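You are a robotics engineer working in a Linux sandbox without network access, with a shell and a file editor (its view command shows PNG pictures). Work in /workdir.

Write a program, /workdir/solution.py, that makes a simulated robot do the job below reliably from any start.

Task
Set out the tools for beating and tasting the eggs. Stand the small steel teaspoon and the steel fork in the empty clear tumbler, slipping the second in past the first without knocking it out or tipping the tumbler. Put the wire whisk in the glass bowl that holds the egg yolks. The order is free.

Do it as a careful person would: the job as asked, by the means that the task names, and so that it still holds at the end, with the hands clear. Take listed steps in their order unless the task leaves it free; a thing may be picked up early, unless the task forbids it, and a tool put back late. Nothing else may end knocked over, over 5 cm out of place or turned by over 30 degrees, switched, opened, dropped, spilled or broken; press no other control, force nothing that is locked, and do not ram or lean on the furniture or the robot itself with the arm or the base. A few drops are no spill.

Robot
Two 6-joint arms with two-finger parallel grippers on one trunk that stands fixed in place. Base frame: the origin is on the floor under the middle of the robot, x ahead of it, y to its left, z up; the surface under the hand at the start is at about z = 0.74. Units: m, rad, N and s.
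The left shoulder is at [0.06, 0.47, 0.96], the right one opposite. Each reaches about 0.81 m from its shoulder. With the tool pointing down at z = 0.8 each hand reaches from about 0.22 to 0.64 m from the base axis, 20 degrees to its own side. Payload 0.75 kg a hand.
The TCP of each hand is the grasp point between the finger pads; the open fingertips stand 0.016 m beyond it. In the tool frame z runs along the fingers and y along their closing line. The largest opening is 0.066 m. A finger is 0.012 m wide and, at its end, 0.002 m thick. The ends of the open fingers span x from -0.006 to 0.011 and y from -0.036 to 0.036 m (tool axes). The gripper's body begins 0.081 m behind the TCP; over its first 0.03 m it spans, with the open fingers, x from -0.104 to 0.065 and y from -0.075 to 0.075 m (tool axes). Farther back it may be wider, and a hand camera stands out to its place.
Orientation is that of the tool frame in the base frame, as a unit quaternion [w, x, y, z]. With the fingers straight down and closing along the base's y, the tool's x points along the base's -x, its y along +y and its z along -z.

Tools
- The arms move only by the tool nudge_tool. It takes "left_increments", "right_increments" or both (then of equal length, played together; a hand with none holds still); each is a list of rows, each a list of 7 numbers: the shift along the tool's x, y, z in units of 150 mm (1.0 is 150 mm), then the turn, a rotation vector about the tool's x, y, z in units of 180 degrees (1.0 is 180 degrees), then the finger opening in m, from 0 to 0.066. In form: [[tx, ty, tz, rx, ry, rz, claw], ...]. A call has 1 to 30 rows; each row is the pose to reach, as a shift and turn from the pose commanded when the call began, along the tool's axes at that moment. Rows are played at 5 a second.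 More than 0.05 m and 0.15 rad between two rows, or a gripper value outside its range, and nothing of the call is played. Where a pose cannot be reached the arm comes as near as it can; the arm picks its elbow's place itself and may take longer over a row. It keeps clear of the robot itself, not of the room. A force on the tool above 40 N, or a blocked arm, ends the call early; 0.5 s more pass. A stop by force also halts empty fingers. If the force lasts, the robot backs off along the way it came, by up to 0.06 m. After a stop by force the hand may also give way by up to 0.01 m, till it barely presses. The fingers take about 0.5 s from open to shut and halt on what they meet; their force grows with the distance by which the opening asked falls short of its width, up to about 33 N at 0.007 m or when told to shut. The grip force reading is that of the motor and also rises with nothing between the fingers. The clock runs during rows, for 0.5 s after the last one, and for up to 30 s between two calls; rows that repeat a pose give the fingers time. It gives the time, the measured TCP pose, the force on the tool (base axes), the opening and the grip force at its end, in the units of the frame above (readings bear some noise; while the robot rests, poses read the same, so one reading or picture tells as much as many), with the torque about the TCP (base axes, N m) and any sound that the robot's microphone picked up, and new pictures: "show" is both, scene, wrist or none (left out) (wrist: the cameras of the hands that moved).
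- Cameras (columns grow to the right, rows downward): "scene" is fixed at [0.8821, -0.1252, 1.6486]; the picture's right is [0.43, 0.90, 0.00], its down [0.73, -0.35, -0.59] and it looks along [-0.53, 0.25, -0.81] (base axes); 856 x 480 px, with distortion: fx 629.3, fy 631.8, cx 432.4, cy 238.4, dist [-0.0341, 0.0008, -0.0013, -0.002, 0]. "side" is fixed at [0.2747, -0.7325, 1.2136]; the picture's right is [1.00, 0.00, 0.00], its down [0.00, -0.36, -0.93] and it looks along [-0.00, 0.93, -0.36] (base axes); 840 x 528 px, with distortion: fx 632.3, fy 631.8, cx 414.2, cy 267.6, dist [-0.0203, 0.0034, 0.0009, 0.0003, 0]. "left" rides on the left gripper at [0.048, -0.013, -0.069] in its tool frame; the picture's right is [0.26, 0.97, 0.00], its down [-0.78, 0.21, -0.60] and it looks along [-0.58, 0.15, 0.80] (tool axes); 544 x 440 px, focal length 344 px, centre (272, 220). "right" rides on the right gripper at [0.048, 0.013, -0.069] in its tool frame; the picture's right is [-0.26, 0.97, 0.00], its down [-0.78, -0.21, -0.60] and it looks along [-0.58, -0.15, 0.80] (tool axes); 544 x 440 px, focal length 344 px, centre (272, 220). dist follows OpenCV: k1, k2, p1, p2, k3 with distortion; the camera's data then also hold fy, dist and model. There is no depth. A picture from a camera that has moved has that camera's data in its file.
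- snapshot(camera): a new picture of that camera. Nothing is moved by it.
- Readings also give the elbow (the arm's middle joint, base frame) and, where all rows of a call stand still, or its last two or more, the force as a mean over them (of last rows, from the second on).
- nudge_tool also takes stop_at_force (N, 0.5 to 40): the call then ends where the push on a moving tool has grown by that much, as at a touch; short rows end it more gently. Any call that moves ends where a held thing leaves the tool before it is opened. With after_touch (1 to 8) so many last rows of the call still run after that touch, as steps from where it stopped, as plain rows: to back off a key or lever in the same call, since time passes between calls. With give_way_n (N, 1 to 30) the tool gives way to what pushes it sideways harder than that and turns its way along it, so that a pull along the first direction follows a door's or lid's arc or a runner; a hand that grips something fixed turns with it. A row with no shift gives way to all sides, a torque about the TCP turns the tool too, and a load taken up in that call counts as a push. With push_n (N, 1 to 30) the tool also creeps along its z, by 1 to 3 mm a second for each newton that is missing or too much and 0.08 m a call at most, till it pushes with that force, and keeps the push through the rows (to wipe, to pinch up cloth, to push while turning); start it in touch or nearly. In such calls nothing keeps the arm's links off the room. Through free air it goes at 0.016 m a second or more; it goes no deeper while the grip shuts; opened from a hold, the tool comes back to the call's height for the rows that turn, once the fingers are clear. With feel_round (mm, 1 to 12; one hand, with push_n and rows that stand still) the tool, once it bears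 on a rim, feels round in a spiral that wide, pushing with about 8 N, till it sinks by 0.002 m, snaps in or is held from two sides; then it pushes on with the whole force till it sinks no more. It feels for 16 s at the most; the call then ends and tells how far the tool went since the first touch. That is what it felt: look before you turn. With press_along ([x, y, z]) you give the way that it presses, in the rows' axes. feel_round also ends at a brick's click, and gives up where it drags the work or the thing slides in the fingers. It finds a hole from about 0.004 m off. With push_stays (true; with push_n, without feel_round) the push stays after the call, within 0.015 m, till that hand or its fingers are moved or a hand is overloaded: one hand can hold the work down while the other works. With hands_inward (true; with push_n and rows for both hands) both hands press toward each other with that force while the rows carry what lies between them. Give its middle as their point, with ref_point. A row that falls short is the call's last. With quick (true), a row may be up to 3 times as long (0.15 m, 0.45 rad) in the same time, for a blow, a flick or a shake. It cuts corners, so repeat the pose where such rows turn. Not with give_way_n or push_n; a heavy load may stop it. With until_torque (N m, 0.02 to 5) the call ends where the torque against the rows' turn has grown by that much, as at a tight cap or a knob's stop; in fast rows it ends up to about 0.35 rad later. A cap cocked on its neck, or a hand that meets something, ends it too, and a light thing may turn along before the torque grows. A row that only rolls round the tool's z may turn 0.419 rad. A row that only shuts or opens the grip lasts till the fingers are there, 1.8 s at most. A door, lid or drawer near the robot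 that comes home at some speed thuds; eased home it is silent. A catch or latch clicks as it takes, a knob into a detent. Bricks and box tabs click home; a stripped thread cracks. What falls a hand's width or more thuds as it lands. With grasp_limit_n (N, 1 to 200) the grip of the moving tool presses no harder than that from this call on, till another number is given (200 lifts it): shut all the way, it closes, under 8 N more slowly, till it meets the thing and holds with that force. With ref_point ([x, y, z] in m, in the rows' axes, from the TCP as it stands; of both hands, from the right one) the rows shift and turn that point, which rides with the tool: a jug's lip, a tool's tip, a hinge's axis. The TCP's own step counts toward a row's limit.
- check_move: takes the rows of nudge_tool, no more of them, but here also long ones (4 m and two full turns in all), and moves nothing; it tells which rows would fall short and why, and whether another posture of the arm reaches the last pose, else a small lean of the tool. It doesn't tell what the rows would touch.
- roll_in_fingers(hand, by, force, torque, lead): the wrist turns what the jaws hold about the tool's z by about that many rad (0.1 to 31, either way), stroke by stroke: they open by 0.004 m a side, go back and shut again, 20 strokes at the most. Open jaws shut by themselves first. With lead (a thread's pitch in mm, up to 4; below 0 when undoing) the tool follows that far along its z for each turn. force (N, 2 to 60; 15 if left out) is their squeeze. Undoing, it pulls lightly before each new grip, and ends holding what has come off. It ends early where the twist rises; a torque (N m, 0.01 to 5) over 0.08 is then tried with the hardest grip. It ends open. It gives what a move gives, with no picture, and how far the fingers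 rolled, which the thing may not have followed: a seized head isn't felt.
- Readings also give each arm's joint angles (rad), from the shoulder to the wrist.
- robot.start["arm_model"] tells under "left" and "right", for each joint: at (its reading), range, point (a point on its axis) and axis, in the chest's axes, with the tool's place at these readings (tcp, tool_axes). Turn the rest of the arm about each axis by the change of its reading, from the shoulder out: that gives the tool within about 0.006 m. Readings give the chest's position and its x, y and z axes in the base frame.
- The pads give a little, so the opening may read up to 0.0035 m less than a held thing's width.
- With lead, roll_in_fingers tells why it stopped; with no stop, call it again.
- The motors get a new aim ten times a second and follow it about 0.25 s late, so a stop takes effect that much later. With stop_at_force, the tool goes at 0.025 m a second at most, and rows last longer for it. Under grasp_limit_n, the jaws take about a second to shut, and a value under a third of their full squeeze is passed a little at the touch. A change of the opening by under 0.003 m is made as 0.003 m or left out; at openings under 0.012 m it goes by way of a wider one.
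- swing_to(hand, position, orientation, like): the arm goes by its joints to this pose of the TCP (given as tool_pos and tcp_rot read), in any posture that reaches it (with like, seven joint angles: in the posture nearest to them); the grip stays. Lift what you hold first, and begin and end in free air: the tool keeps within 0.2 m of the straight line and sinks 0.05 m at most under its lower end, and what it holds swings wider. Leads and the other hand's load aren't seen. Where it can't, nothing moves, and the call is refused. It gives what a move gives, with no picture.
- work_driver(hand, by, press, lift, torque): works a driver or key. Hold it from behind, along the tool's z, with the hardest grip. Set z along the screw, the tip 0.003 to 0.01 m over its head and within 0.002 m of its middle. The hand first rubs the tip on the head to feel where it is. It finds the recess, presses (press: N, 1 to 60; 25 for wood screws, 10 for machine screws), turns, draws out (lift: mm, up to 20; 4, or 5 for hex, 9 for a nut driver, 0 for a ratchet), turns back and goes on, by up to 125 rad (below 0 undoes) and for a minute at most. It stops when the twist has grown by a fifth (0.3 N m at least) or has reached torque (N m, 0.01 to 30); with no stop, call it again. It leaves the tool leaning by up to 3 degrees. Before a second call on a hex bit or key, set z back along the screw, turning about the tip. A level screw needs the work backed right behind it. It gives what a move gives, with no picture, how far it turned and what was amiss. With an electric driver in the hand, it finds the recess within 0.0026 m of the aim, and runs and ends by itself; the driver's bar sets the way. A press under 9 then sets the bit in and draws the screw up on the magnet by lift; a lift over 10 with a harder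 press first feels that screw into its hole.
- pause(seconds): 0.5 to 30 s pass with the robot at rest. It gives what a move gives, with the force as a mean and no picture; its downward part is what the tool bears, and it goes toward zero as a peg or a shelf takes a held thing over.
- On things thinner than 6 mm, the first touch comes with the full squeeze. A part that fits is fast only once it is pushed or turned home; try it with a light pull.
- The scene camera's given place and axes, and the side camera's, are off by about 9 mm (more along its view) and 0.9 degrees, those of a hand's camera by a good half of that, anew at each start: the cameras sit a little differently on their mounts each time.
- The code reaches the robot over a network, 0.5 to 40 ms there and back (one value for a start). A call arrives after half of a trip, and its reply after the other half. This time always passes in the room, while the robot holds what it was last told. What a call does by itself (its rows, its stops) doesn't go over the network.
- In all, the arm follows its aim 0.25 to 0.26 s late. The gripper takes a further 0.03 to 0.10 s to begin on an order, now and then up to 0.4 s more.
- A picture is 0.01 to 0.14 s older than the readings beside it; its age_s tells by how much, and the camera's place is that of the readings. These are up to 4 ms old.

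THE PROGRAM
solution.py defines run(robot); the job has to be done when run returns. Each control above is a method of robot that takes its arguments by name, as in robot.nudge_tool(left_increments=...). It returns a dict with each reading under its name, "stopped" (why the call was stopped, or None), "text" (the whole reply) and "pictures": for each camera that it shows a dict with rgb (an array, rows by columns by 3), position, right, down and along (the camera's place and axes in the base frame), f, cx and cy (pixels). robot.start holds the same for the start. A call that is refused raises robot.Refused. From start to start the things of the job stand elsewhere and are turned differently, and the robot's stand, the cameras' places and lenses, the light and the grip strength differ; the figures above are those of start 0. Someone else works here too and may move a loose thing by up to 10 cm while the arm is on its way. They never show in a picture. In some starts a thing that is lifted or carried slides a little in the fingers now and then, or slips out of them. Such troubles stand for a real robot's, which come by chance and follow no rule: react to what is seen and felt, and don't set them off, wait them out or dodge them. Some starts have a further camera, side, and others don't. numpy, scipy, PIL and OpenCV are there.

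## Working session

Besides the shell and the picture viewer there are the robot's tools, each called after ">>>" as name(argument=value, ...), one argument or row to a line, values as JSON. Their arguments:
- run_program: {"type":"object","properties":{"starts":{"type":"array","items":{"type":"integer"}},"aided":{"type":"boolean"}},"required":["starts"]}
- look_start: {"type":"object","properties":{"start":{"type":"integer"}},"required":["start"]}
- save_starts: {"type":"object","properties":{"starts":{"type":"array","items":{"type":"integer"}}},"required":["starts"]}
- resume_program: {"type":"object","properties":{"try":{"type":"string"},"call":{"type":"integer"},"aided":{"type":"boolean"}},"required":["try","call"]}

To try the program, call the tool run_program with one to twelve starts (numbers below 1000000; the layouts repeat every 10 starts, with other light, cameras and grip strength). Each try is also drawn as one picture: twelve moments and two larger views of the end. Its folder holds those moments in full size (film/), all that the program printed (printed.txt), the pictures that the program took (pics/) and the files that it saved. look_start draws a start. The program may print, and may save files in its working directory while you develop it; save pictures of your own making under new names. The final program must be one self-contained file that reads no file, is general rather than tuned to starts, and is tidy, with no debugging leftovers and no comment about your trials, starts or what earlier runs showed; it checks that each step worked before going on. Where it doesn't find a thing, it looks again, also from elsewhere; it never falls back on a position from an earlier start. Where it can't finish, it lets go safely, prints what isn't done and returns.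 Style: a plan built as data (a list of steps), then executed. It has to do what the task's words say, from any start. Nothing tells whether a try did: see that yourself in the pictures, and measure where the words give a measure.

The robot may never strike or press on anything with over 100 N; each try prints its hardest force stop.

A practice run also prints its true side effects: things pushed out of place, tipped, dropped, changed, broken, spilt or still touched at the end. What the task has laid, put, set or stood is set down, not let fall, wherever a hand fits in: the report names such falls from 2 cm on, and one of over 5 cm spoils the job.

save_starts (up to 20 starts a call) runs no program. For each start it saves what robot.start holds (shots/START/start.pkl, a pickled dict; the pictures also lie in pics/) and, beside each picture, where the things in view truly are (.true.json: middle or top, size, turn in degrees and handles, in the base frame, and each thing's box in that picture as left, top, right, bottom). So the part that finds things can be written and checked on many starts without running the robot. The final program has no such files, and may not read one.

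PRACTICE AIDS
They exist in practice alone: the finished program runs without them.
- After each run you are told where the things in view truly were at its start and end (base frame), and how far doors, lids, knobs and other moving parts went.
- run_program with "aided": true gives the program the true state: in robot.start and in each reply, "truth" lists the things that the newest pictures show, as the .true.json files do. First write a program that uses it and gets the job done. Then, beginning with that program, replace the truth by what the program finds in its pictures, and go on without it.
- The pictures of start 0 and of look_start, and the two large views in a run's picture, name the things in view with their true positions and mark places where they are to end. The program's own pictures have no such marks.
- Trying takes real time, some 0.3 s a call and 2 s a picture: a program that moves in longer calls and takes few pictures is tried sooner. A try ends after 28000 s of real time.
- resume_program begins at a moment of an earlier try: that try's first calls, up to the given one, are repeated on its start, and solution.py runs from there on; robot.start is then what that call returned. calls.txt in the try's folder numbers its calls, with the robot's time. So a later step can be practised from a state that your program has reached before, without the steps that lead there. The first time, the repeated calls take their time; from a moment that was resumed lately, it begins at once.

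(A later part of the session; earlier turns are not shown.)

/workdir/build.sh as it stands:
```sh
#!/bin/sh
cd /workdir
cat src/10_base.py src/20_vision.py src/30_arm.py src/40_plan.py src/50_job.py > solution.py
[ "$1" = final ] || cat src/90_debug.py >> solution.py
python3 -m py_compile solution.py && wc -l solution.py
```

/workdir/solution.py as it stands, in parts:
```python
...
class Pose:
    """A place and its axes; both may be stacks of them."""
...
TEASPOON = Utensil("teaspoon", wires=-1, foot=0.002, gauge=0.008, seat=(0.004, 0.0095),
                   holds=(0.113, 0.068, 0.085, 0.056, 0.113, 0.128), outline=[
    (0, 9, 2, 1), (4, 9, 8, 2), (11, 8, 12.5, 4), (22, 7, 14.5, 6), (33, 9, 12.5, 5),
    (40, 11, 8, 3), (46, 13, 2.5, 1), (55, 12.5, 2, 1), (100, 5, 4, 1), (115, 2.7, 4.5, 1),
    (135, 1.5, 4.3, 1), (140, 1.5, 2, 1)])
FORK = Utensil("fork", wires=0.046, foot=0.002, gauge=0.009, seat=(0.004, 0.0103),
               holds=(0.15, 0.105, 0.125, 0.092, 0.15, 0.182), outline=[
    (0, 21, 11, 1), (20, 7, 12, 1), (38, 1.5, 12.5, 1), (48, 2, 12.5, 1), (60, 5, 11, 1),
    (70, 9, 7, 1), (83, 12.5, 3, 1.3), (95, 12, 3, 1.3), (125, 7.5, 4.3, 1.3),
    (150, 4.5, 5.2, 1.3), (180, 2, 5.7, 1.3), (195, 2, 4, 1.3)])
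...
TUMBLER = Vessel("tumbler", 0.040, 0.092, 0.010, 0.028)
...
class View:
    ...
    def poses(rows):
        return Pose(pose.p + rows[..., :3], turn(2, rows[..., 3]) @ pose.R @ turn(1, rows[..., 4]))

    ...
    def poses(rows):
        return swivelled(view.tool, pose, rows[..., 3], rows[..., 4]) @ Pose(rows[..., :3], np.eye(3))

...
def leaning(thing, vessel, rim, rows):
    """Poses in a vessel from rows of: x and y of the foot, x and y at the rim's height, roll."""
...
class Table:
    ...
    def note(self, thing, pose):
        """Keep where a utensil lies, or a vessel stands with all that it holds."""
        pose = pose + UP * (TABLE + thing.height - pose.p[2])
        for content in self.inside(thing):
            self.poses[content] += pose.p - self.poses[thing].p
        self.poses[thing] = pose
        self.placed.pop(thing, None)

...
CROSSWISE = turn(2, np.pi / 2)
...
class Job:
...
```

>>> resume_program(
  try="runs/028_start102",
  call=243,
  aided=true,
)

```text
start 102: the program ran to its end; ended at 414 s after 0 calls; force stops 0; side effects: none; picture: runs/029_start102/film.png
truly, at the start (base frame, m): teaspoon middle [0.3, -0.101, 0.747], turned 103.0 degrees; tumbler top [0.342, 0.064, 0.752], turned -62.0 degrees; fork middle [0.356, -0.217, 0.751], turned 90.0 degrees; whisk middle [0.29, -0.331, 0.767], turned -86.0 degrees; glass bowl middle [0.583, 0.271, 0.783], turned 0.0 degrees; tumbler middle [0.342, 0.064, 0.786], turned -62.0 degrees; burnt crumb middle [0.256, 0.27, 0.743], turned 95.0 degrees; clean paper towel middle [0.378, 0.255, 0.74], its own corners [[0.264, 0.14, 0.74], [0.492, 0.14, 0.74], [0.492, 0.37, 0.74], [0.264, 0.37, 0.74]], 100% lying open; stained paper towel middle [0.358, 0.288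, 0.741], its own corners [[0.233, 0.173, 0.74], [0.483, 0.175, 0.741], [0.482, 0.403, 0.74], [0.23, 0.401, 0.74]], 100% lying open; piece of mozzarella middle [0.573, -0.041, 0.754], turned 114.0 degrees; piece of mozzarella middle [0.62, -0.091, 0.754], turned 71.0 degrees; basil leaf middle [0.604, -0.059, 0.752], turned 140.0 degrees; plain pizza base middle [0.64, -0.33, 0.75], turned 80.0 degrees; pizza pan middle [0.64, -0.33, 0.747], turned 0.0 degrees
truly, at the end (base frame, m): teaspoon middle [0.351, 0.073, 0.808], turned -127.0 degrees; tumbler top [0.342, 0.064, 0.752], turned -62.0 degrees; fork middle [0.296, 0.037, 0.751], turned -43.0 degrees; whisk middle [0.29, -0.331, 0.767], turned -86.0 degrees; glass bowl middle [0.583, 0.271, 0.783], turned 0.0 degrees; cast-iron skillet middle [0.36, 0.62, 0.783], turned 73.0 degrees; bacon rasher middle [0.318, 0.55, 0.765]; bacon rasher middle [0.347, 0.586, 0.765]; bacon rasher middle [0.361, 0.625, 0.764]; round wooden board middle [0.345, 0.558, 0.748], turned 20.0 degrees
KEYS ['stopped', 'text', 'time', 'left_tool_pos', 'left_tcp_rot', 'left_ft_force', 'left_torque', 'left_grip_width', 'left_grip_force', 'left_joint angles', 'left_elbow', 'right_tool_pos', 'right_tcp_rot', 'right_ft_force', 'right_torque', 'right_grip_width', 'right_grip_force', 'right_joint angles', 'right_elbow', "left joints allow a turn about the tool's z of", 'chest position', 'chest axes', 'truth', 'pictures', 'arm_model'] []
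Traceback (most recent call last):
  File "solution.py", line 1613, in run
    _run(_Robot(robot))
    ~~~~^^^^^^^^^^^^^^^
  File "solution.py", line 1480, in run
    job, failures = Job(robot), Counter()
                    ~~~^^^^^^^
  File "solution.py", line 1626, in _preset
    _init2(self, robot)
    ~~~~~~^^^^^^^^^^^^^
  File "solution.py", line 1608, in _job_init
    _init(self, robot); DBG['job'] = self
    ~~~~~^^^^^^^^^^^^^
  File "solution.py", line 1116, in __init__
    self.arms = [Arm(robot, name) for name in ("right", "left")]
                 ~~~^^^^^^^^^^^^^
  File "solution.py", line 1637, in _ai
    _arm_init(self, robot, name)
    ~~~~~~~~~^^^^^^^^^^^^^^^^^^^
  File "solution.py", line 653, in __init__
    self.calibrate(robot.start["pictures"][name])
                   ~~~~~~~~~~~~~~~~~~~~~~~^^^^^^
KeyError: 'right'

END calls=0 t=414 cpu=1
```

```bash
cd /workdir && cat > dev/hook102.py <<'E'

# resume test: the teaspoon already stands in the tumbler
GOALS = [(TEASPOON, TUMBLER), (FORK, TUMBLER)]
ATTEMPTS = 8
_init2 = Job.__init__
def _preset(self, robot):
    robot.start["pictures"] = {n: robot.snapshot(camera=n)["pictures"][n] for n in ("left", "right")}
    _init2(self, robot)
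    t = self.table
    t.note(TUMBLER, Pose(np.array([.342, .064, .83]), CROSSWISE))
    t.placed[TEASPOON] = TUMBLER
    t.poses[TEASPOON] = leaning(TEASPOON, TUMBLER, t.poses[TUMBLER].p, np.array([-.012, -.018, .022, .026, 0]))
    self.sought.discard(TEASPOON)
Job.__init__ = _preset
E
./build.sh && cat dev/hook102.py >> solution.py
```

```text
1619 solution.py
```

>>> resume_program(
  try="runs/028_start102",
  call=243,
  aided=true,
)

```text
start 102: the program ran to its end; ended at 571 s after 108 calls; force stops 0; side effects: none; picture: runs/030_start102/film.png
truly, at the start (base frame, m): teaspoon middle [0.3, -0.101, 0.747], turned 103.0 degrees; tumbler top [0.342, 0.064, 0.752], turned -62.0 degrees; fork middle [0.356, -0.217, 0.751], turned 90.0 degrees; whisk middle [0.29, -0.331, 0.767], turned -86.0 degrees; glass bowl middle [0.583, 0.271, 0.783], turned 0.0 degrees; tumbler middle [0.342, 0.064, 0.786], turned -62.0 degrees; burnt crumb middle [0.256, 0.27, 0.743], turned 95.0 degrees; clean paper towel middle [0.378, 0.255, 0.74], its own corners [[0.264, 0.14, 0.74], [0.492, 0.14, 0.74], [0.492, 0.37, 0.74], [0.264, 0.37, 0.74]], 100% lying open; stained paper towel middle [0.358, 0.288, 0.741], its own corners [[0.233, 0.173, 0.74], [0.483, 0.175, 0.741], [0.482, 0.403, 0.74], [0.23, 0.401, 0.74]], 100% lying open; piece of mozzarella middle [0.573, -0.041, 0.754], turned 114.0 degrees; piece of mozzarella middle [0.62, -0.091, 0.754], turned 71.0 degrees; basil leaf middle [0.604, -0.059, 0.752], turned 140.0 degrees; plain pizza base middle [0.64, -0.33, 0.75], turned 80.0 degrees; pizza pan middle [0.64, -0.33, 0.747], turned 0.0 degrees
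truly, at the end (base frame, m): teaspoon middle [0.371, 0.075, 0.812], turned -135.0 degrees; tumbler top [0.346, 0.076, 0.752], turned -61.0 degrees; fork middle [0.364, 0.068, 0.838], turned 155.0 degrees; whisk middle [0.29, -0.331, 0.767], turned -86.0 degrees; glass bowl middle [0.583, 0.271, 0.783], turned 0.0 degrees; bacon rasher middle [0.318, 0.55, 0.765]; cast-iron skillet middle [0.36, 0.62, 0.783], turned 73.0 degrees; bacon rasher middle [0.347, 0.586, 0.765]; bacon rasher middle [0.361, 0.625, 0.764]; round wooden board middle [0.345, 0.558, 0.748], turned 20.0 degrees
END calls=108 t=571 cpu=22
```

```bash
cd /workdir; ./build.sh final; grep -vE "steer|mount_error|travel" runs/030_start102/trace.txt | cut -c1-190
```

```text
1494 solution.py
[0 414s]    TRUE teaspoon [0.351, 0.073, 0.808] yaw -127.0 tilt 55 slope 51
[0 414s]    TRUE fork [0.296, 0.037, 0.751] yaw -43.0 tilt 0 slope -8
[0 414s]    TRUE whisk [0.29, -0.331, 0.767] yaw -86.0 tilt 0 slope -9
[0 414s]    TRUE glass bowl [0.583, 0.271, 0.783] yaw 0.0 tilt 0
[2 414s] attempt(fork, tumbler)
[3 414s]  right.fix_aim p=[ 0.161 -0.618  1.09 ] lag=[-1.  2.  5.] w=0.066 F=[-4.4, 6.2, -9.8] ()
[4 415s]  left.fix_aim p=[0.161 0.62  1.091] lag=[-2. -1.  6.] w=0.0341 F=[-6.2, -4.9, -8.9] ()
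[4 415s]  survey()
[5 415s]   find_vessel(tumbler, [ 0.18 -0.6   0.75  0.5 ]) -> ([0.363 0.054 0.837], 0.812) [0.5s]
[5 415s]   find_vessel(bowl of yolks, [ 0.18 -0.6   0.75  0.5 ]) -> ([0.607 0.244 0.836], 0.736) [0.4s]
[5 415s]   identify((fork, whisk), [ 0.18 -0.6   0.75  0.5 ]) -> {fork:(0.648, <[ 0.294 -0.271  0.74 ] yaw-85 sl0>)} [1.9s]
[5 415s]   look_at(<[ 0.294 -0.27   0.74 ] yaw-85 sl0>)
[6 424s]        TRUE tumbler [0.342, 0.064, 0.786] yaw -62.0 tilt 0
[7 424s]    find_vessel(tumbler, [ 0.18 -0.6   0.75  0.5 ]) -> ([ 0.453 -0.589  0.831], 0.458) [0.1s]
[7 424s]    find_vessel(bowl of yolks, [ 0.18 -0.6   0.75  0.5 ]) -> (None, 0) [0.0s]
[7 424s]    identify((fork, whisk), [ 0.18 -0.6   0.75  0.5 ]) -> {whisk:(0.755, <[ 0.295 -0.329  0.746] yaw-86 sl0>)} [1.6s]
[7 424s]   look_at -> {whisk:(0.755, <[ 0.295 -0.329  0.746] yaw-86 sl0>)}
[7 424s]   look_at(<[ 0.295 -0.329  0.746] yaw-86 sl0>)
[9 428s]    find_vessel(tumbler, [ 0.18 -0.6   0.75  0.5 ]) -> ([ 0.283 -0.349  0.832], 0.500) [0.1s]
[9 428s]    find_vessel(bowl of yolks, [ 0.18 -0.6   0.75  0.5 ]) -> (None, 0) [0.0s]
[9 428s]    identify((fork, whisk), [ 0.18 -0.6   0.75  0.5 ]) -> {whisk:(0.819, <[ 0.296 -0.33   0.745] yaw-85 sl0>)} [1.6s]
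[9 428s]   look_at -> {whisk:(0.819, <[ 0.296 -0.33   0.745] yaw-85 sl0>)}
[9 428s]   look_at(<[ 0.36 -0.04  0.74] yaw90 sl0>)
[12 436s]    find_vessel(tumbler, [ 0.18 -0.6   0.75  0.5 ]) -> ([0.345 0.06  0.828], 0.979) [0.1s]
[12 436s]    find_leaning(teaspoon, tumbler, [0.345 0.06  0.828], -2.229) -> (0.916, <[0.358 0.067 0.802] yaw-124 sl-51>) [0.5s]
[12 436s]    find_vessel(bowl of yolks, [ 0.18 -0.6   0.75  0.5 ]) -> ([0.586 0.267 0.812], 0.656) [0.3s]
[12 436s]    identify((fork, whisk), [ 0.18 -0.6   0.75  0.5 ]) -> {fork:(0.768, <[0.298 0.026 0.746] yaw-43 sl0>), whisk:(0.502, <[0.493 0.338 0.741] yaw79 sl0>)} [1.7s]
[12 436s]   look_at -> {tumbler:(0.979, <[0.359 0.062 0.832] yaw90 sl0>), bowl of yolks:(0.656, <[0.604 0.263 0.825] yaw90 sl0>), fork:(0.768, <[0.312 0.027 0.75 ] yaw-43 sl0>), whisk:(0.502
[12 436s]   look_at(<[0.312 0.027 0.75 ] yaw-43 sl0>)
[14 441s]    find_vessel(tumbler, [ 0.18 -0.6   0.75  0.5 ]) -> ([0.346 0.062 0.831], 0.979) [0.1s]
[14 441s]    find_leaning(teaspoon, tumbler, [0.346 0.062 0.831], -2.159) -> (0.881, <[0.362 0.07  0.806] yaw-128 sl-58>) [0.5s]
[14 441s]    find_vessel(bowl of yolks, [ 0.18 -0.6   0.75  0.5 ]) -> (None, 0) [0.0s]
[14 441s]    identify((fork, whisk), [ 0.18 -0.6   0.75  0.5 ]) -> {fork:(0.927, <[0.302 0.033 0.742] yaw-44 sl0>), whisk:(0.496, <[0.392 0.363 0.738] yaw100 sl0>)} [1.6s]
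[14 441s]   look_at -> {tumbler:(0.979, <[0.359 0.062 0.832] yaw90 sl0>), fork:(0.927, <[0.315 0.033 0.743] yaw-44 sl0>), whisk:(0.496, <[0.392 0.363 0.738] yaw100 sl0>)}
[14 441s]  direct(fork, tumbler, <[0.315 0.033 0.74 ] yaw-44 sl0>) -> (0.345, G(left fork s=0.150 a=12 r=0 k=0)) [0.1s]
[14 441s]  stopover(fork, tumbler, ((0.293, G(left fork s=0.150 a=12 r=-6 k=12)), (0.252, ) -> (0.493, G(left fork s=0.150 a=12 r=-6 k=12), <[ 0.355 -0.1    0.74 ] yaw-30 sl0>) [2.4s]
[14 441s]  direct(fork, tumbler, <[ 0.355 -0.1    0.74 ] yaw-30 sl0>) -> (0.696, G(left fork s=0.150 a=12 r=0 k=0)) [0.1s]
[14 441s]  grasp(G(left fork s=0.150 a=12 r=-6 k=12))
[18 460s]   identify((fork, whisk), [ 0.145 -0.137  0.485  0.203]) -> {fork:(0.809, <[0.295 0.043 0.741] yaw-46 sl0>)} [1.7s]
[18 460s]   align fork None offset [0. 0. 0.]
[19 463s]   left.set_fingers p=[0.246 0.116 0.875] lag=[0. 2. 7.] w=0.0341 F=[-0.6, 2.0, 4.3] (0.034)
[25 468s]   refit(fork, <[0.295 0.043 0.741] yaw-46 sl0>) -> (0.920, <[0.296 0.037 0.744] yaw-46 sl1>) [0.1s]
[29 472s]   refit(fork, <[0.296 0.037 0.744] yaw-46 sl1>) -> (0.973, <[0.295 0.039 0.739] yaw-46 sl-1>) [0.1s]
[39 479s]   left.touch_down p=[0.259 0.077 0.758] lag=[-2.  4.  4.] w=0.0343 F=[-2.0, 3.1, 6.0] (0.758, 0.016)
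[40 480s]   refit(fork, <[0.295 0.039 0.739] yaw-46 sl-1>) -> (0.973, <[0.293 0.04  0.739] yaw-46 sl-0>) [0.1s]
[40 480s]   held_at(G(left fork s=0.150 a=12 r=-6 k=12), <[0.293 0.04  0.739] yaw-46 sl-0>) -> G(left fork s=0.144 a=14 r=-6 k=0) [0.0s]
[42 482s]      TRUE teaspoon [0.355, 0.079, 0.807] yaw -128.0 tilt 54 slope 55
[42 482s]      TRUE fork [0.303, 0.045, 0.752] yaw -32.0 tilt 9 slope -8
[42 482s]      TRUE tumbler [0.345, 0.07, 0.786] yaw -60.0 tilt 0
[42 482s]   left.set_fingers p=[0.259 0.076 0.757] lag=[-1.  3.  8.] w=0.0091 F=[-1.7, 6.4, 7.1] (0.000, 0.001)
[43 483s]     TRUE teaspoon [0.356, 0.084, 0.807] yaw -129.0 tilt 54 slope 53
[43 483s]     TRUE fork [0.298, 0.051, 0.801] yaw -32.0 tilt 8 slope -6
[43 483s]     TRUE tumbler [0.346, 0.076, 0.786] yaw -61.0 tilt 0
[43 483s]  set_down(<[ 0.355 -0.1    0.74 ] yaw-30 sl0>)
[44 486s]       TRUE fork [0.356, -0.097, 0.819] yaw -29.0 tilt 8 slope -8
[45 487s]      TRUE fork [0.356, -0.099, 0.803] yaw -29.0 tilt 9 slope -8
[46 488s]      TRUE fork [0.356, -0.099, 0.788] yaw -28.0 tilt 9 slope -8
[47 489s]      TRUE fork [0.356, -0.101, 0.774] yaw -28.0 tilt 9 slope -10
[48 490s]      TRUE fork [0.356, -0.101, 0.771] yaw -28.0 tilt 9 slope -10
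[49 490s]      TRUE fork [0.356, -0.1, 0.767] yaw -28.0 tilt 9 slope -8
[51 492s]      TRUE fork [0.356, -0.1, 0.763] yaw -28.0 tilt 9 slope -8
[53 493s]      TRUE fork [0.356, -0.1, 0.759] yaw -28.0 tilt 9 slope -11
[54 494s]      TRUE fork [0.356, -0.1, 0.755] yaw -28.0 tilt 9 slope -8
[56 496s]      TRUE fork [0.356, -0.1, 0.752] yaw -28.0 tilt 9 slope -8
[58 497s]   left.touch_down p=[ 0.312 -0.074  0.756] lag=[0. 2. 4.] w=0.0091 F=[-0.1, 2.4, 6.1] (0.759, 0.035)
[59 498s]      TRUE fork [0.356, -0.102, 0.751] yaw -28.0 tilt 0 slope -8
[59 498s]   left.set_fingers p=[ 0.309 -0.077  0.757] lag=[-3. -1.  5.] w=0.0336 F=[-0.5, 0.3, 4.2] (0.034)
[60 500s]  sight(G(left fork s=0.150 a=12 r=0 k=0), tumbler)
[60 500s]   best_entry -> (0.954, E(az150))
[64 508s]   find_vessel(tumbler, [ 0.279 -0.018  0.439  0.142]) -> ([0.352 0.076 0.831], 1.000) [0.0s]
[64 508s]   align tumbler None offset [-8. 15.  0.]
[64 508s]   find_leaning(teaspoon, tumbler, [0.352 0.076 0.831], -2.241) -> (0.792, <[0.368 0.091 0.805] yaw-126 sl-62>) [0.5s]
[64 508s]  grasp(G(left fork s=0.150 a=12 r=0 k=0))
[67 516s]   identify((fork, whisk), [ 0.177 -0.255  0.517  0.085]) -> {fork:(0.878, <[ 0.353 -0.097  0.745] yaw-30 sl0>)} [1.7s]
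[67 516s]   align fork None offset [-2.  3.  0.]
[72 522s]   refit(fork, <[ 0.353 -0.097  0.745] yaw-30 sl0>) -> (0.937, <[ 0.354 -0.1    0.743] yaw-30 sl1>) [0.1s]
[76 525s]   refit(fork, <[ 0.354 -0.1    0.743] yaw-30 sl1>) -> (0.979, <[ 0.354 -0.1    0.741] yaw-30 sl1>) [0.1s]
[86 533s]   left.touch_down p=[ 0.307 -0.073  0.756] lag=[-2.  4.  4.] w=0.0343 F=[-1.3, 1.0, 8.3] (0.757, 0.016)
[87 533s]   refit(fork, <[ 0.354 -0.1    0.741] yaw-30 sl1>) -> (0.958, <[ 0.355 -0.101  0.739] yaw-30 sl1>) [0.1s]
[87 533s]   held_at(G(left fork s=0.150 a=12 r=0 k=0), <[ 0.355 -0.101  0.739] yaw-30 sl1>) -> G(left fork s=0.150 a=12 r=0 k=0) [0.0s]
[88 535s]   left.set_fingers p=[ 0.308 -0.075  0.756] lag=[-1.  2.  4.] w=0.0094 F=[5.8, -13.7, 6.4] (0.000, 0.000)
[89 536s]     TRUE fork [0.351, -0.092, 0.79] yaw -28.0 tilt 2 slope -8
[89 536s]  bring(tumbler)
[90 542s]       TRUE fork [0.359, 0.036, 0.979] yaw -160.0 tilt 67 slope 52
[91 544s]       TRUE fork [0.36, 0.062, 0.981] yaw 157.0 tilt 70 slope 63
[93 545s]      TRUE fork [0.361, 0.066, 0.964] yaw 163.0 tilt 73 slope 67
[94 546s]   rim_past_fingers((V, V), [0.352 0.076 0.831]) -> ([0.354 0.08  0.831], 0.771) [0.1s]
[94 546s]   held_at(G(left fork s=0.150 a=12 r=0 k=0), <[0.372 0.061 0.963] yaw154 sl-75>) -> G(left fork s=0.149 a=13 r=0 k=0) [0.0s]
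[94 546s]  lower(tumbler)
[96 549s]      TRUE fork [0.363, 0.068, 0.927] yaw 161.0 tilt 72 slope 64
[97 550s]      TRUE fork [0.363, 0.069, 0.904] yaw 159.0 tilt 71 slope 64
[98 551s]   rim_past_fingers((V, V), [0.354 0.08  0.831]) -> ([0.351 0.077 0.829], 0.975) [0.1s]
[99 552s]      TRUE fork [0.364, 0.069, 0.882] yaw 161.0 tilt 71 slope 64
[100 553s]      TRUE teaspoon [0.362, 0.081, 0.809] yaw -129.0 tilt 56 slope 56
[100 553s]      TRUE fork [0.362, 0.07, 0.866] yaw 158.0 tilt 71 slope 63
[101 554s]      TRUE teaspoon [0.367, 0.078, 0.81] yaw -132.0 tilt 59 slope 58
[101 554s]      TRUE fork [0.362, 0.07, 0.851] yaw 159.0 tilt 70 slope 63
[102 555s]      TRUE teaspoon [0.369, 0.077, 0.812] yaw -133.0 tilt 64 slope 58
[102 555s]      TRUE fork [0.361, 0.071, 0.841] yaw 159.0 tilt 69 slope 61
[102 555s]  release(tumbler)
[103 557s]      TRUE teaspoon [0.371, 0.075, 0.812] yaw -135.0 tilt 66 slope 60
[103 557s]      TRUE fork [0.364, 0.068, 0.838] yaw 155.0 tilt 66 slope 58
[103 557s]   left.set_fingers p=[0.373 0.063 0.894] lag=[-1.  1.  6.] w=0.0343 F=[-0.4, 4.2, 5.2] (0.034)
[105 560s]   left.set_fingers p=[0.329 0.088 0.942] lag=[-0.  1. -7.] w=0.066 F=[5.4, -11.8, -6.6] (0.066)
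[106 560s]   find_vessel(tumbler, [0.314 0.04  0.394 0.12 ]) -> ([0.35  0.075 0.831], 0.958) [0.0s]
[106 560s]   find_leaning(fork, tumbler, [0.35  0.075 0.831], 2.618) -> (0.815, <[0.369 0.065 0.835] yaw147 sl-50>) [0.5s]
[106 560s]   find_leaning(teaspoon, tumbler, [0.35  0.075 0.831], -2.196) -> (0.858, <[0.385 0.081 0.812] yaw-128 sl-73>) [0.4s]
```

```bash
cd /workdir && ./build.sh final; awk 'length > 120' solution.py | wc -l; grep -c "DEV ONLY\|resume test" solution.py; cp solution.py dev/final_v2.py
```

```text
1494 solution.py
0
0
```

>>> run_program(
  starts=[110,111,112,113,114,115,116,117,118,119],
)

```text
start 110: the program ran to its end; ended at 332 s after 226 calls; force stops 0; side effects: none; picture: runs/031_start110/film.png
truly, at the start (base frame, m): teaspoon middle [0.325, 0.049, 0.747], turned 95.0 degrees; tumbler top [0.401, 0.081, 0.752], turned 4.0 degrees; fork middle [0.344, -0.087, 0.751], turned 12.0 degrees; whisk middle [0.36, -0.17, 0.767], turned 0.0 degrees; glass bowl middle [0.583, 0.321, 0.783], turned 0.0 degrees; tumbler middle [0.401, 0.081, 0.786], turned 4.0 degrees; clean paper towel middle [0.378, 0.305, 0.74], its own corners [[0.264, 0.19, 0.74], [0.492, 0.19, 0.74], [0.492, 0.42, 0.74], [0.264, 0.42, 0.74]], 100% lying open; stained paper towel middle [0.358, 0.338, 0.741], its own corners [[0.233, 0.223, 0.74], [0.483, 0.225, 0.741], [0.482, 0.453, 0.74], [0.23, 0.451, 0.74]], 100% lying open; piece of mozzarella middle [0.573, 0.009, 0.754], turned 114.0 degrees; egg yolk middle [0.557, 0.31, 0.749]; basil leaf middle [0.604, -0.009, 0.752], turned 140.0 degrees; piece of mozzarella middle [0.62, -0.041, 0.754], turned 71.0 degrees; piece of mozzarella middle [0.594, 0.075, 0.754], turned 167.0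 degrees; egg yolk middle [0.599, 0.322, 0.749]; cling film middle [0.537, 0.511, 0.817], turned -7.0 degrees; piece of mozzarella middle [0.634, 0.027, 0.754], turned 160.0 degrees
truly, at the end (base frame, m): teaspoon middle [0.416, 0.056, 0.816], turned 170.0 degrees; tumbler top [0.401, 0.081, 0.752], turned 4.0 degrees; fork middle [0.413, 0.052, 0.83], turned 114.0 degrees; whisk middle [0.534, 0.322, 0.826], turned -1.0 degrees; glass bowl middle [0.585, 0.321, 0.783], turned 0.0 degrees; bacon rasher middle [0.318, 0.6, 0.765]; cast-iron skillet middle [0.36, 0.67, 0.783], turned 73.0 degrees; bacon rasher middle [0.33, 0.557, 0.764]; bacon rasher middle [0.347, 0.636, 0.765]; bacon rasher middle [0.361, 0.675, 0.764]; round wooden board middle [0.345, 0.608, 0.748], turned 20.0 degrees; bacon rasher middle [0.4, 0.575, 0.765]

start 111: the program ran to its end; ended at 374 s after 235 calls; force stops 0; side effects: none; picture: runs/031_start111/film.png
truly, at the start (base frame, m): teaspoon middle [0.4, -0.1, 0.747], turned 0.0 degrees; tumbler top [0.389, 0.024, 0.752], turned 137.0 degrees; fork middle [0.321, -0.182, 0.751], turned -177.0 degrees; whisk middle [0.396, -0.36, 0.767], turned -100.0 degrees; glass bowl middle [0.583, 0.221, 0.783], turned 0.0 degrees; tumbler middle [0.389, 0.024, 0.786], turned 137.0 degrees; burnt crumb middle [0.256, 0.22, 0.743], turned 95.0 degrees; clean paper towel middle [0.378, 0.205, 0.74], its own corners [[0.264, 0.09, 0.74], [0.492, 0.09, 0.74], [0.492, 0.32, 0.74], [0.264, 0.32, 0.74]], 100% lying open; stained paper towel middle [0.358, 0.238, 0.741], its own corners [[0.233, 0.123, 0.74], [0.483, 0.125, 0.741], [0.482, 0.353, 0.74], [0.23, 0.351, 0.74]], 100% lying open; plain pizza base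 middle [0.64, -0.38, 0.75], turned 80.0 degrees; piece of mozzarella middle [0.573, -0.091, 0.754], turned 114.0 degrees; piece of mozzarella middle [0.62, -0.141, 0.754], turned 71.0 degrees; pizza pan middle [0.64, -0.38, 0.747], turned 0.0 degrees; basil leaf middle [0.604, -0.109, 0.752], turned 140.0 degrees; piece of mozzarella middle [0.594, -0.025, 0.754], turned 167.0 degrees; egg yolk middle [0.557, 0.21, 0.749]
truly, at the end (base frame, m): teaspoon middle [0.404, 0.049, 0.817], turned -174.0 degrees; tumbler top [0.389, 0.024, 0.752], turned 137.0 degrees; fork middle [0.386, 0.055, 0.83], turned -85.0 degrees; whisk middle [0.54, 0.222, 0.825], turned -1.0 degrees; glass bowl middle [0.592, 0.222, 0.783], turned -3.0 degrees; cast-iron skillet middle [0.36, 0.57, 0.783], turned 73.0 degrees; bacon rasher middle [0.318, 0.5, 0.765]; bacon rasher middle [0.347, 0.536, 0.765]; bacon rasher middle [0.361, 0.575, 0.764]; bacon rasher middle [0.33, 0.457, 0.764]; round wooden board middle [0.345, 0.508, 0.748], turned 20.0 degrees; bacon rasher middle [0.4, 0.475, 0.765]
whisk: the left arm was stopped: stopped in row 5 (left hand): the held thing left the tool; the commanded pose is now the measured one

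start 112: the program ran to its end; ended at 352 s after 238 calls; force stops 0; side effects: none; picture: runs/031_start112/film.png
truly, at the start (base frame, m): teaspoon middle [0.3, -0.101, 0.747], turned 103.0 degrees; tumbler top [0.342, 0.064, 0.752], turned -62.0 degrees; fork middle [0.356, -0.217, 0.751], turned 90.0 degrees; whisk middle [0.29, -0.331, 0.767], turned -86.0 degrees; glass bowl middle [0.583, 0.271, 0.783], turned 0.0 degrees; tumbler middle [0.342, 0.064, 0.786], turned -62.0 degrees; clean paper towel middle [0.378, 0.255, 0.74], its own corners [[0.264, 0.14, 0.74], [0.492, 0.14, 0.74], [0.492, 0.37, 0.74], [0.264, 0.37, 0.74]], 100% lying open; burnt crumb middle [0.256, 0.27, 0.743], turned 95.0 degrees; stained paper towel middle [0.358, 0.288, 0.741], its own corners [[0.233, 0.173, 0.74], [0.483, 0.175, 0.741], [0.482, 0.403, 0.74], [0.23, 0.401, 0.74]], 100% lying open; egg yolk middle [0.557, 0.26, 0.749]; piece of mozzarella middle [0.594, 0.025, 0.754], turned 167.0 degrees; piece of mozzarella middle [0.573, -0.041, 0.754], turned 114.0 degrees; egg yolk middle [0.599, 0.272, 0.749]; basil leaf middle [0.604, -0.059, 0.752], turned 140.0 degrees; piece of mozzarella middle [0.62, -0.091, 0.754], turned 71.0 degrees; piece of mozzarella middle [0.634, -0.023, 0.754], turned 160.0 degrees
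truly, at the end (base frame, m): teaspoon middle [0.347, 0.093, 0.815], turned -150.0 degrees; tumbler top [0.342, 0.064, 0.752], turned -62.0 degrees; fork middle [0.336, 0.094, 0.83], turned -79.0 degrees; whisk middle [0.532, 0.272, 0.826], turned -1.0 degrees; glass bowl middle [0.584, 0.271, 0.783], turned 0.0 degrees; cast-iron skillet middle [0.36, 0.62, 0.783], turned 73.0 degrees; bacon rasher middle [0.318, 0.55, 0.765]; bacon rasher middle [0.347, 0.586, 0.765]; bacon rasher middle [0.361, 0.625, 0.764]; bacon rasher middle [0.33, 0.507, 0.764]; round wooden board middle [0.345, 0.558, 0.748], turned 20.0 degrees; bacon rasher middle [0.4, 0.525, 0.765]
whisk: the whisk does not lie as expected

start 113: the program ran to its end; ended at 403 s after 252 calls; force stops 0; side effects: none; picture: runs/031_start113/film.png
truly, at the start (base frame, m): teaspoon middle [0.32, -0.009, 0.747], turned -2.0 degrees; tumbler top [0.287, 0.132, 0.752], turned 169.0 degrees; fork middle [0.352, -0.078, 0.751], turned -15.0 degrees; whisk middle [0.345, -0.273, 0.767], turned 30.0 degrees; glass bowl middle [0.583, 0.321, 0.783], turned 0.0 degrees; tumbler middle [0.287, 0.132, 0.786], turned 169.0 degrees; clean paper towel middle [0.378, 0.305, 0.74], its own corners [[0.264, 0.19, 0.74], [0.492, 0.19, 0.74], [0.492, 0.42, 0.74], [0.264, 0.42, 0.74]], 100% lying open; stained paper towel middle [0.358, 0.338, 0.741], its own corners [[0.233, 0.223, 0.74], [0.483, 0.225, 0.741], [0.482, 0.453, 0.74], [0.23, 0.451, 0.74]], 100% lying open; egg yolk middle [0.557, 0.31, 0.749]; piece of mozzarella middle [0.594, 0.075, 0.754], turned 167.0 degrees; piece of mozzarella middle [0.573, 0.009, 0.754], turned 114.0 degrees; egg yolk middle [0.599, 0.322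, 0.749]; basil leaf middle [0.604, -0.009, 0.752], turned 140.0 degrees; piece of mozzarella middle [0.62, -0.041, 0.754], turned 71.0 degrees; cling film middle [0.537, 0.511, 0.817], turned -7.0 degrees; piece of mozzarella middle [0.659, 0.091, 0.754], turned 3.0 degrees
truly, at the end (base frame, m): teaspoon middle [0.26, 0.143, 0.815], turned -74.0 degrees; tumbler top [0.287, 0.132, 0.752], turned 169.0 degrees; fork middle [0.256, 0.128, 0.83], turned 6.0 degrees; whisk middle [0.529, 0.322, 0.825], turned -1.0 degrees; glass bowl middle [0.583, 0.321, 0.783], turned 0.0 degrees; bacon rasher middle [0.318, 0.6, 0.765]; cast-iron skillet middle [0.36, 0.67, 0.783], turned 73.0 degrees; bacon rasher middle [0.33, 0.557, 0.764]; bacon rasher middle [0.347, 0.636, 0.765]; bacon rasher middle [0.361, 0.675, 0.764]; round wooden board middle [0.345, 0.608, 0.748], turned 20.0 degrees; bacon rasher middle [0.4, 0.575, 0.765]
fork: the left arm was stopped: stopped in row 5 (left hand): the held thing left the tool; the commanded pose is now the measured one
fork: it is not clear what the tumbler holds

start 114: the program ran to its end; ended at 337 s after 240 calls; force stops 0; side effects: none; picture: runs/031_start114/film.png
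truly, at the start (base frame, m): teaspoon middle [0.295, -0.004, 0.747], turned -136.0 degrees; tumbler top [0.41, 0.031, 0.752], turned 86.0 degrees; fork middle [0.319, -0.126, 0.751], turned 13.0 degrees; whisk middle [0.32, -0.31, 0.766], turned -19.0 degrees; glass bowl middle [0.583, 0.271, 0.783], turned 0.0 degrees; tumbler middle [0.41, 0.031, 0.786], turned 86.0 degrees; burnt crumb middle [0.256, 0.27, 0.743], turned 95.0 degrees; clean paper towel middle [0.378, 0.255, 0.74], its own corners [[0.264, 0.14, 0.74], [0.492, 0.14, 0.74], [0.492, 0.37, 0.74], [0.264, 0.37, 0.74]], 100% lying open; stained paper towel middle [0.358, 0.288, 0.741], its own corners [[0.233, 0.173, 0.74], [0.483, 0.175, 0.741], [0.482, 0.403, 0.74], [0.23, 0.401, 0.74]], 100% lying open; piece of mozzarella middle [0.573, -0.041, 0.754], turned 114.0 degrees; basil leaf middle [0.604, -0.059, 0.752], turned 140.0 degrees; piece of mozzarella middle [0.62, -0.091, 0.754], turned 71.0 degrees
truly, at the end (base frame, m): teaspoon middle [0.424, 0.057, 0.816], turned -167.0 degrees; tumbler top [0.41, 0.031, 0.752], turned 86.0 degrees; fork middle [0.413, 0.062, 0.83], turned -97.0 degrees; whisk middle [0.525, 0.253, 0.812], turned 19.0 degrees; glass bowl middle [0.583, 0.271, 0.783], turned 0.0 degrees; bacon rasher middle [0.318, 0.55, 0.765]; cast-iron skillet middle [0.36, 0.62, 0.783], turned 73.0 degrees; bacon rasher middle [0.347, 0.586, 0.765]; bacon rasher middle [0.361, 0.625, 0.764]; bacon rasher middle [0.33, 0.507, 0.764]; round wooden board middle [0.345, 0.558, 0.748], turned 20.0 degrees; bacon rasher middle [0.4, 0.525, 0.765]
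whisk: the whisk is no longer there

start 115: the program ran to its end; ended at 390 s after 240 calls; force stops 0; side effects: none; picture: runs/031_start115/film.png
truly, at the start (base frame, m): teaspoon middle [0.419, -0.021, 0.747], turned 111.0 degrees; tumbler top [0.319, 0.069, 0.752], turned 171.0 degrees; fork middle [0.353, -0.142, 0.751], turned -171.0 degrees; whisk middle [0.36, -0.22, 0.767], turned 0.0 degrees; glass bowl middle [0.583, 0.271, 0.783], turned 0.0 degrees; tumbler middle [0.319, 0.069, 0.786], turned 171.0 degrees; clean paper towel middle [0.378, 0.255, 0.74], its own corners [[0.264, 0.14, 0.74], [0.492, 0.14, 0.74], [0.492, 0.37, 0.74], [0.264, 0.37, 0.74]], 100% lying open; burnt crumb middle [0.256, 0.27, 0.743], turned 95.0 degrees; stained paper towel middle [0.358, 0.288, 0.741], its own corners [[0.233, 0.173, 0.74], [0.483, 0.175, 0.741], [0.482, 0.403, 0.74], [0.23, 0.401, 0.74]], 100% lying open; egg yolk middle [0.557, 0.26, 0.749]; piece of mozzarella middle [0.594, 0.025, 0.754], turned 167.0 degrees; piece of mozzarella middle [0.573, -0.041, 0.754], turned 114.0 degrees; egg yolk middle [0.599, 0.272, 0.749]; cling film middle [0.537, 0.461, 0.817], turned -7.0 degrees; basil leaf middle [0.604, -0.059, 0.752], turned 140.0 degrees; piece of mozzarella middle [0.62, -0.091, 0.754], turned 71.0 degrees
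truly, at the end (base frame, m): teaspoon middle [0.321, 0.095, 0.814], turned -144.0 degrees; tumbler top [0.319, 0.069, 0.752], turned 171.0 degrees; fork middle [0.295, 0.09, 0.832], turned -51.0 degrees; whisk middle [0.531, 0.278, 0.827], turned -7.0 degrees; glass bowl middle [0.583, 0.271, 0.783], turned 0.0 degrees; cast-iron skillet middle [0.36, 0.62, 0.783], turned 73.0 degrees; bacon rasher middle [0.318, 0.55, 0.765]; bacon rasher middle [0.347, 0.586, 0.765]; bacon rasher middle [0.361, 0.625, 0.764]; bacon rasher middle [0.33, 0.507, 0.764]; round wooden board middle [0.345, 0.558, 0.748], turned 20.0 degrees; bacon rasher middle [0.4, 0.525, 0.765]
teaspoon: the way into the tumbler is not as expected
teaspoon: the right arm was stopped: stopped in row 1 (right hand): the held thing left the tool; the commanded pose is now the measured one
teaspoon: the way into the tumbler is not as expected

start 116: the program ran to its end; ended at 375 s after 252 calls; force stops 0; side effects: none; picture: runs/031_start116/film.png
truly, at the start (base frame, m): teaspoon middle [0.357, -0.058, 0.747], turned -160.0 degrees; tumbler top [0.366, 0.078, 0.752], turned -123.0 degrees; fork middle [0.39, -0.12, 0.751], turned 0.0 degrees; whisk middle [0.36, -0.22, 0.767], turned 0.0 degrees; glass bowl middle [0.583, 0.271, 0.783], turned 0.0 degrees; tumbler middle [0.366, 0.078, 0.786], turned -123.0 degrees; clean paper towel middle [0.378, 0.255, 0.74], its own corners [[0.264, 0.14, 0.74], [0.492, 0.14, 0.74], [0.492, 0.37, 0.74], [0.264, 0.37, 0.74]], 100% lying open; burnt crumb middle [0.256, 0.27, 0.743], turned 95.0 degrees; stained paper towel middle [0.358, 0.288, 0.741], its own corners [[0.233, 0.173, 0.74], [0.483, 0.175, 0.741], [0.482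, 0.403, 0.74], [0.23, 0.401, 0.74]], 100% lying open; egg yolk middle [0.557, 0.26, 0.749]; piece of mozzarella middle [0.594, 0.025, 0.754], turned 167.0 degrees; piece of mozzarella middle [0.573, -0.041, 0.754], turned 114.0 degrees; egg yolk middle [0.599, 0.272, 0.749]; cling film middle [0.537, 0.461, 0.817], turned -7.0 degrees; basil leaf middle [0.604, -0.059, 0.752], turned 140.0 degrees; piece of mozzarella middle [0.659, 0.041, 0.754], turned 3.0 degrees
truly, at the end (base frame, m): teaspoon middle [0.382, 0.1, 0.815], turned 177.0 degrees; tumbler top [0.366, 0.078, 0.752], turned -123.0 degrees; fork middle [0.36, 0.109, 0.831], turned -83.0 degrees; whisk middle [0.535, 0.266, 0.827], turned 2.0 degrees; glass bowl middle [0.586, 0.271, 0.783], turned 0.0 degrees; bacon rasher middle [0.318, 0.55, 0.765]; cast-iron skillet middle [0.36, 0.62, 0.783], turned 73.0 degrees; bacon rasher middle [0.347, 0.586, 0.765]; bacon rasher middle [0.361, 0.625, 0.764]; bacon rasher middle [0.33, 0.507, 0.764]; round wooden board middle [0.345, 0.558, 0.748], turned 20.0 degrees; bacon rasher middle [0.4, 0.525, 0.765]
fork: it is not clear what the tumbler holds

start 117: the program ran to its end; ended at 319 s after 219 calls; force stops 0; side effects: none; picture: runs/031_start117/film.png
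truly, at the start (base frame, m): teaspoon middle [0.407, -0.016, 0.747], turned -109.0 degrees; tumbler top [0.297, 0.044, 0.752], turned -36.0 degrees; fork middle [0.357, -0.136, 0.751], turned -12.0 degrees; whisk middle [0.36, -0.22, 0.767], turned 0.0 degrees; glass bowl middle [0.583, 0.271, 0.783], turned 0.0 degrees; tumbler middle [0.297, 0.044, 0.786], turned -36.0 degrees; burnt crumb middle [0.256, 0.27, 0.743], turned 95.0 degrees; clean paper towel middle [0.378, 0.255, 0.74], its own corners [[0.264, 0.14, 0.74], [0.492, 0.14, 0.74], [0.492, 0.37, 0.74], [0.264, 0.37, 0.74]], 100% lying open; piece of mozzarella middle [0.573, -0.041, 0.754], turned 114.0 degrees; stained paper towel middle [0.358, 0.288, 0.741], its own corners [[0.233, 0.173, 0.74], [0.483, 0.175, 0.741], [0.482, 0.403, 0.74], [0.23, 0.401, 0.74]], 100% lying open; basil leaf middle [0.604, -0.059, 0.752], turned 140.0 degrees; piece of mozzarella middle [0.62, -0.091, 0.754], turned 71.0 degrees; piece of mozzarella middle [0.594, 0.025, 0.754], turned 167.0 degrees; piece of mozzarella middle [0.634, -0.023, 0.754], turned 160.0 degrees; margherita pizza middle [0.64, -0.025, 0.75], turned 40.0 degrees
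truly, at the end (base frame, m): teaspoon middle [0.31, 0.067, 0.814], turned -175.0 degrees; tumbler top [0.297, 0.044, 0.752], turned -36.0 degrees; fork middle [0.283, 0.073, 0.831], turned -69.0 degrees; whisk middle [0.529, 0.267, 0.826], turned 1.0 degrees; glass bowl middle [0.583, 0.271, 0.783], turned 0.0 degrees; bacon rasher middle [0.318, 0.55, 0.765]; cast-iron skillet middle [0.36, 0.62, 0.783], turned 73.0 degrees; bacon rasher middle [0.347, 0.586, 0.765]; bacon rasher middle [0.361, 0.625, 0.764]; bacon rasher middle [0.33, 0.507, 0.764]; round wooden board middle [0.345, 0.558, 0.748], turned 20.0 degrees; bacon rasher middle [0.4, 0.525, 0.765]
whisk: the right arm was stopped: stopped in row 1 (right hand): the held thing left the tool; the commanded pose is now the measured one

start 118: the program ran to its end; ended at 1029 s after 521 calls; force stops 0; side effects: none; picture: runs/031_start118/film.png
truly, at the start (base frame, m): teaspoon middle [0.396, -0.049, 0.747], turned 169.0 degrees; tumbler top [0.417, 0.053, 0.752], turned 165.0 degrees; fork middle [0.44, -0.12, 0.751], turned 0.0 degrees; whisk middle [0.477, -0.342, 0.767], turned 89.0 degrees; glass bowl middle [0.633, 0.271, 0.783], turned 0.0 degrees; tumbler middle [0.417, 0.053, 0.786], turned 165.0 degrees; burnt crumb middle [0.306, 0.27, 0.743], turned 95.0 degrees; clean paper towel middle [0.428, 0.255, 0.74], its own corners [[0.314, 0.14, 0.74], [0.542, 0.14, 0.74], [0.542, 0.37, 0.74], [0.314, 0.37, 0.74]], 100% lying open; stained paper towel middle [0.408, 0.288, 0.741], its own corners [[0.283, 0.173, 0.74], [0.533, 0.175, 0.741], [0.532, 0.403, 0.74], [0.28, 0.401, 0.74]], 100% lying open; egg yolk middle [0.607, 0.26, 0.749]; piece of mozzarella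 middle [0.644, 0.025, 0.754], turned 167.0 degrees; piece of mozzarella middle [0.623, -0.041, 0.754], turned 114.0 degrees; egg yolk middle [0.649, 0.272, 0.749]; cling film middle [0.587, 0.461, 0.817], turned -7.0 degrees; basil leaf middle [0.654, -0.059, 0.752], turned 140.0 degrees
truly, at the end (base frame, m): teaspoon middle [0.296, 0.053, 0.747], turned 104.0 degrees; tumbler top [0.417, 0.053, 0.752], turned 165.0 degrees; fork middle [0.448, 0.06, 0.831], turned -160.0 degrees; whisk middle [0.588, 0.267, 0.827], turned 1.0 degrees; glass bowl middle [0.638, 0.271, 0.783], turned -1.0 degrees; bacon rasher middle [0.368, 0.55, 0.765]; cast-iron skillet middle [0.41, 0.62, 0.783], turned 73.0 degrees; bacon rasher middle [0.397, 0.586, 0.765]; bacon rasher middle [0.38, 0.507, 0.764]; bacon rasher middle [0.411, 0.625, 0.764]; round wooden board middle [0.395, 0.558, 0.748], turned 20.0 degrees; bacon rasher middle [0.45, 0.525, 0.765]
teaspoon: it is not clear what the tumbler holds
teaspoon: the teaspoon is no longer there
teaspoon: the teaspoon is no longer there
teaspoon: the teaspoon does not lie as expected
teaspoon: the teaspoon does not lie as expected
teaspoon: no hand gets at the teaspoon
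teaspoon: no hand gets at the teaspoon
teaspoon: the teaspoon does not lie as expected
teaspoon: the left arm was stopped: stopped in row 5 (left hand): the held thing left the tool; the commanded pose is now the measured one
teaspoon: the teaspoon sits badly in the fingers
teaspoon: the teaspoon sits badly in the fingers
teaspoon: the teaspoon sits badly in the fingers
Not done: the teaspoon was not seen in the tumbler.

start 119: the program ran to its end; ended at 448 s after 299 calls; force stops 0; side effects: none; picture: runs/031_start119/film.png
truly, at the start (base frame, m): teaspoon middle [0.277, 0.008, 0.747], turned 160.0 degrees; tumbler top [0.42, 0.05, 0.752], turned 0.0 degrees; fork middle [0.441, -0.133, 0.751], turned -88.0 degrees; whisk middle [0.306, -0.319, 0.767], turned -84.0 degrees; glass bowl middle [0.583, 0.271, 0.783], turned 0.0 degrees; tumbler middle [0.42, 0.05, 0.786], turned 0.0 degrees; clean paper towel middle [0.378, 0.255, 0.74], its own corners [[0.264, 0.14, 0.74], [0.492, 0.14, 0.74], [0.492, 0.37, 0.74], [0.264, 0.37, 0.74]], 100% lying open; burnt crumb middle [0.256, 0.27, 0.743], turned 95.0 degrees; stained paper towel middle [0.358, 0.288, 0.741], its own corners [[0.233, 0.173, 0.74], [0.483, 0.175, 0.741], [0.482, 0.403, 0.74], [0.23, 0.401, 0.74]], 100% lying open; piece of mozzarella middle [0.594, 0.025, 0.754], turned 167.0 degrees; egg yolk middle [0.557, 0.26, 0.749]; piece of mozzarella middle [0.573, -0.041, 0.754], turned 114.0 degrees; egg yolk middle [0.599, 0.272, 0.749]; basil leaf middle [0.604, -0.059, 0.752], turned 140.0 degrees; piece of mozzarella middle [0.634, -0.023, 0.754], turned 160.0 degrees; piece of mozzarella middle [0.659, 0.041, 0.754], turned 3.0 degrees
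truly, at the end (base frame, m): teaspoon middle [0.448, 0.043, 0.815], turned -143.0 degrees; tumbler top [0.42, 0.05, 0.752], turned 0.0 degrees; fork middle [0.427, 0.02, 0.83], turned 105.0 degrees; whisk middle [0.529, 0.27, 0.826], turned -2.0 degrees; glass bowl middle [0.583, 0.271, 0.783], turned 0.0 degrees; bacon rasher middle [0.318, 0.55, 0.765]; cast-iron skillet middle [0.36, 0.62, 0.783], turned 73.0 degrees; bacon rasher middle [0.347, 0.586, 0.765]; bacon rasher middle [0.361, 0.625, 0.764]; round wooden board middle [0.345, 0.558, 0.748], turned 20.0 degrees
truly, parts that move: dial turns from 0 (shut) to 355 (open) degrees: 0 at the start, 0 to 0 on the way, 0 at the end
teaspoon: the teaspoon is no longer there
teaspoon: the teaspoon is not in the right hand
```

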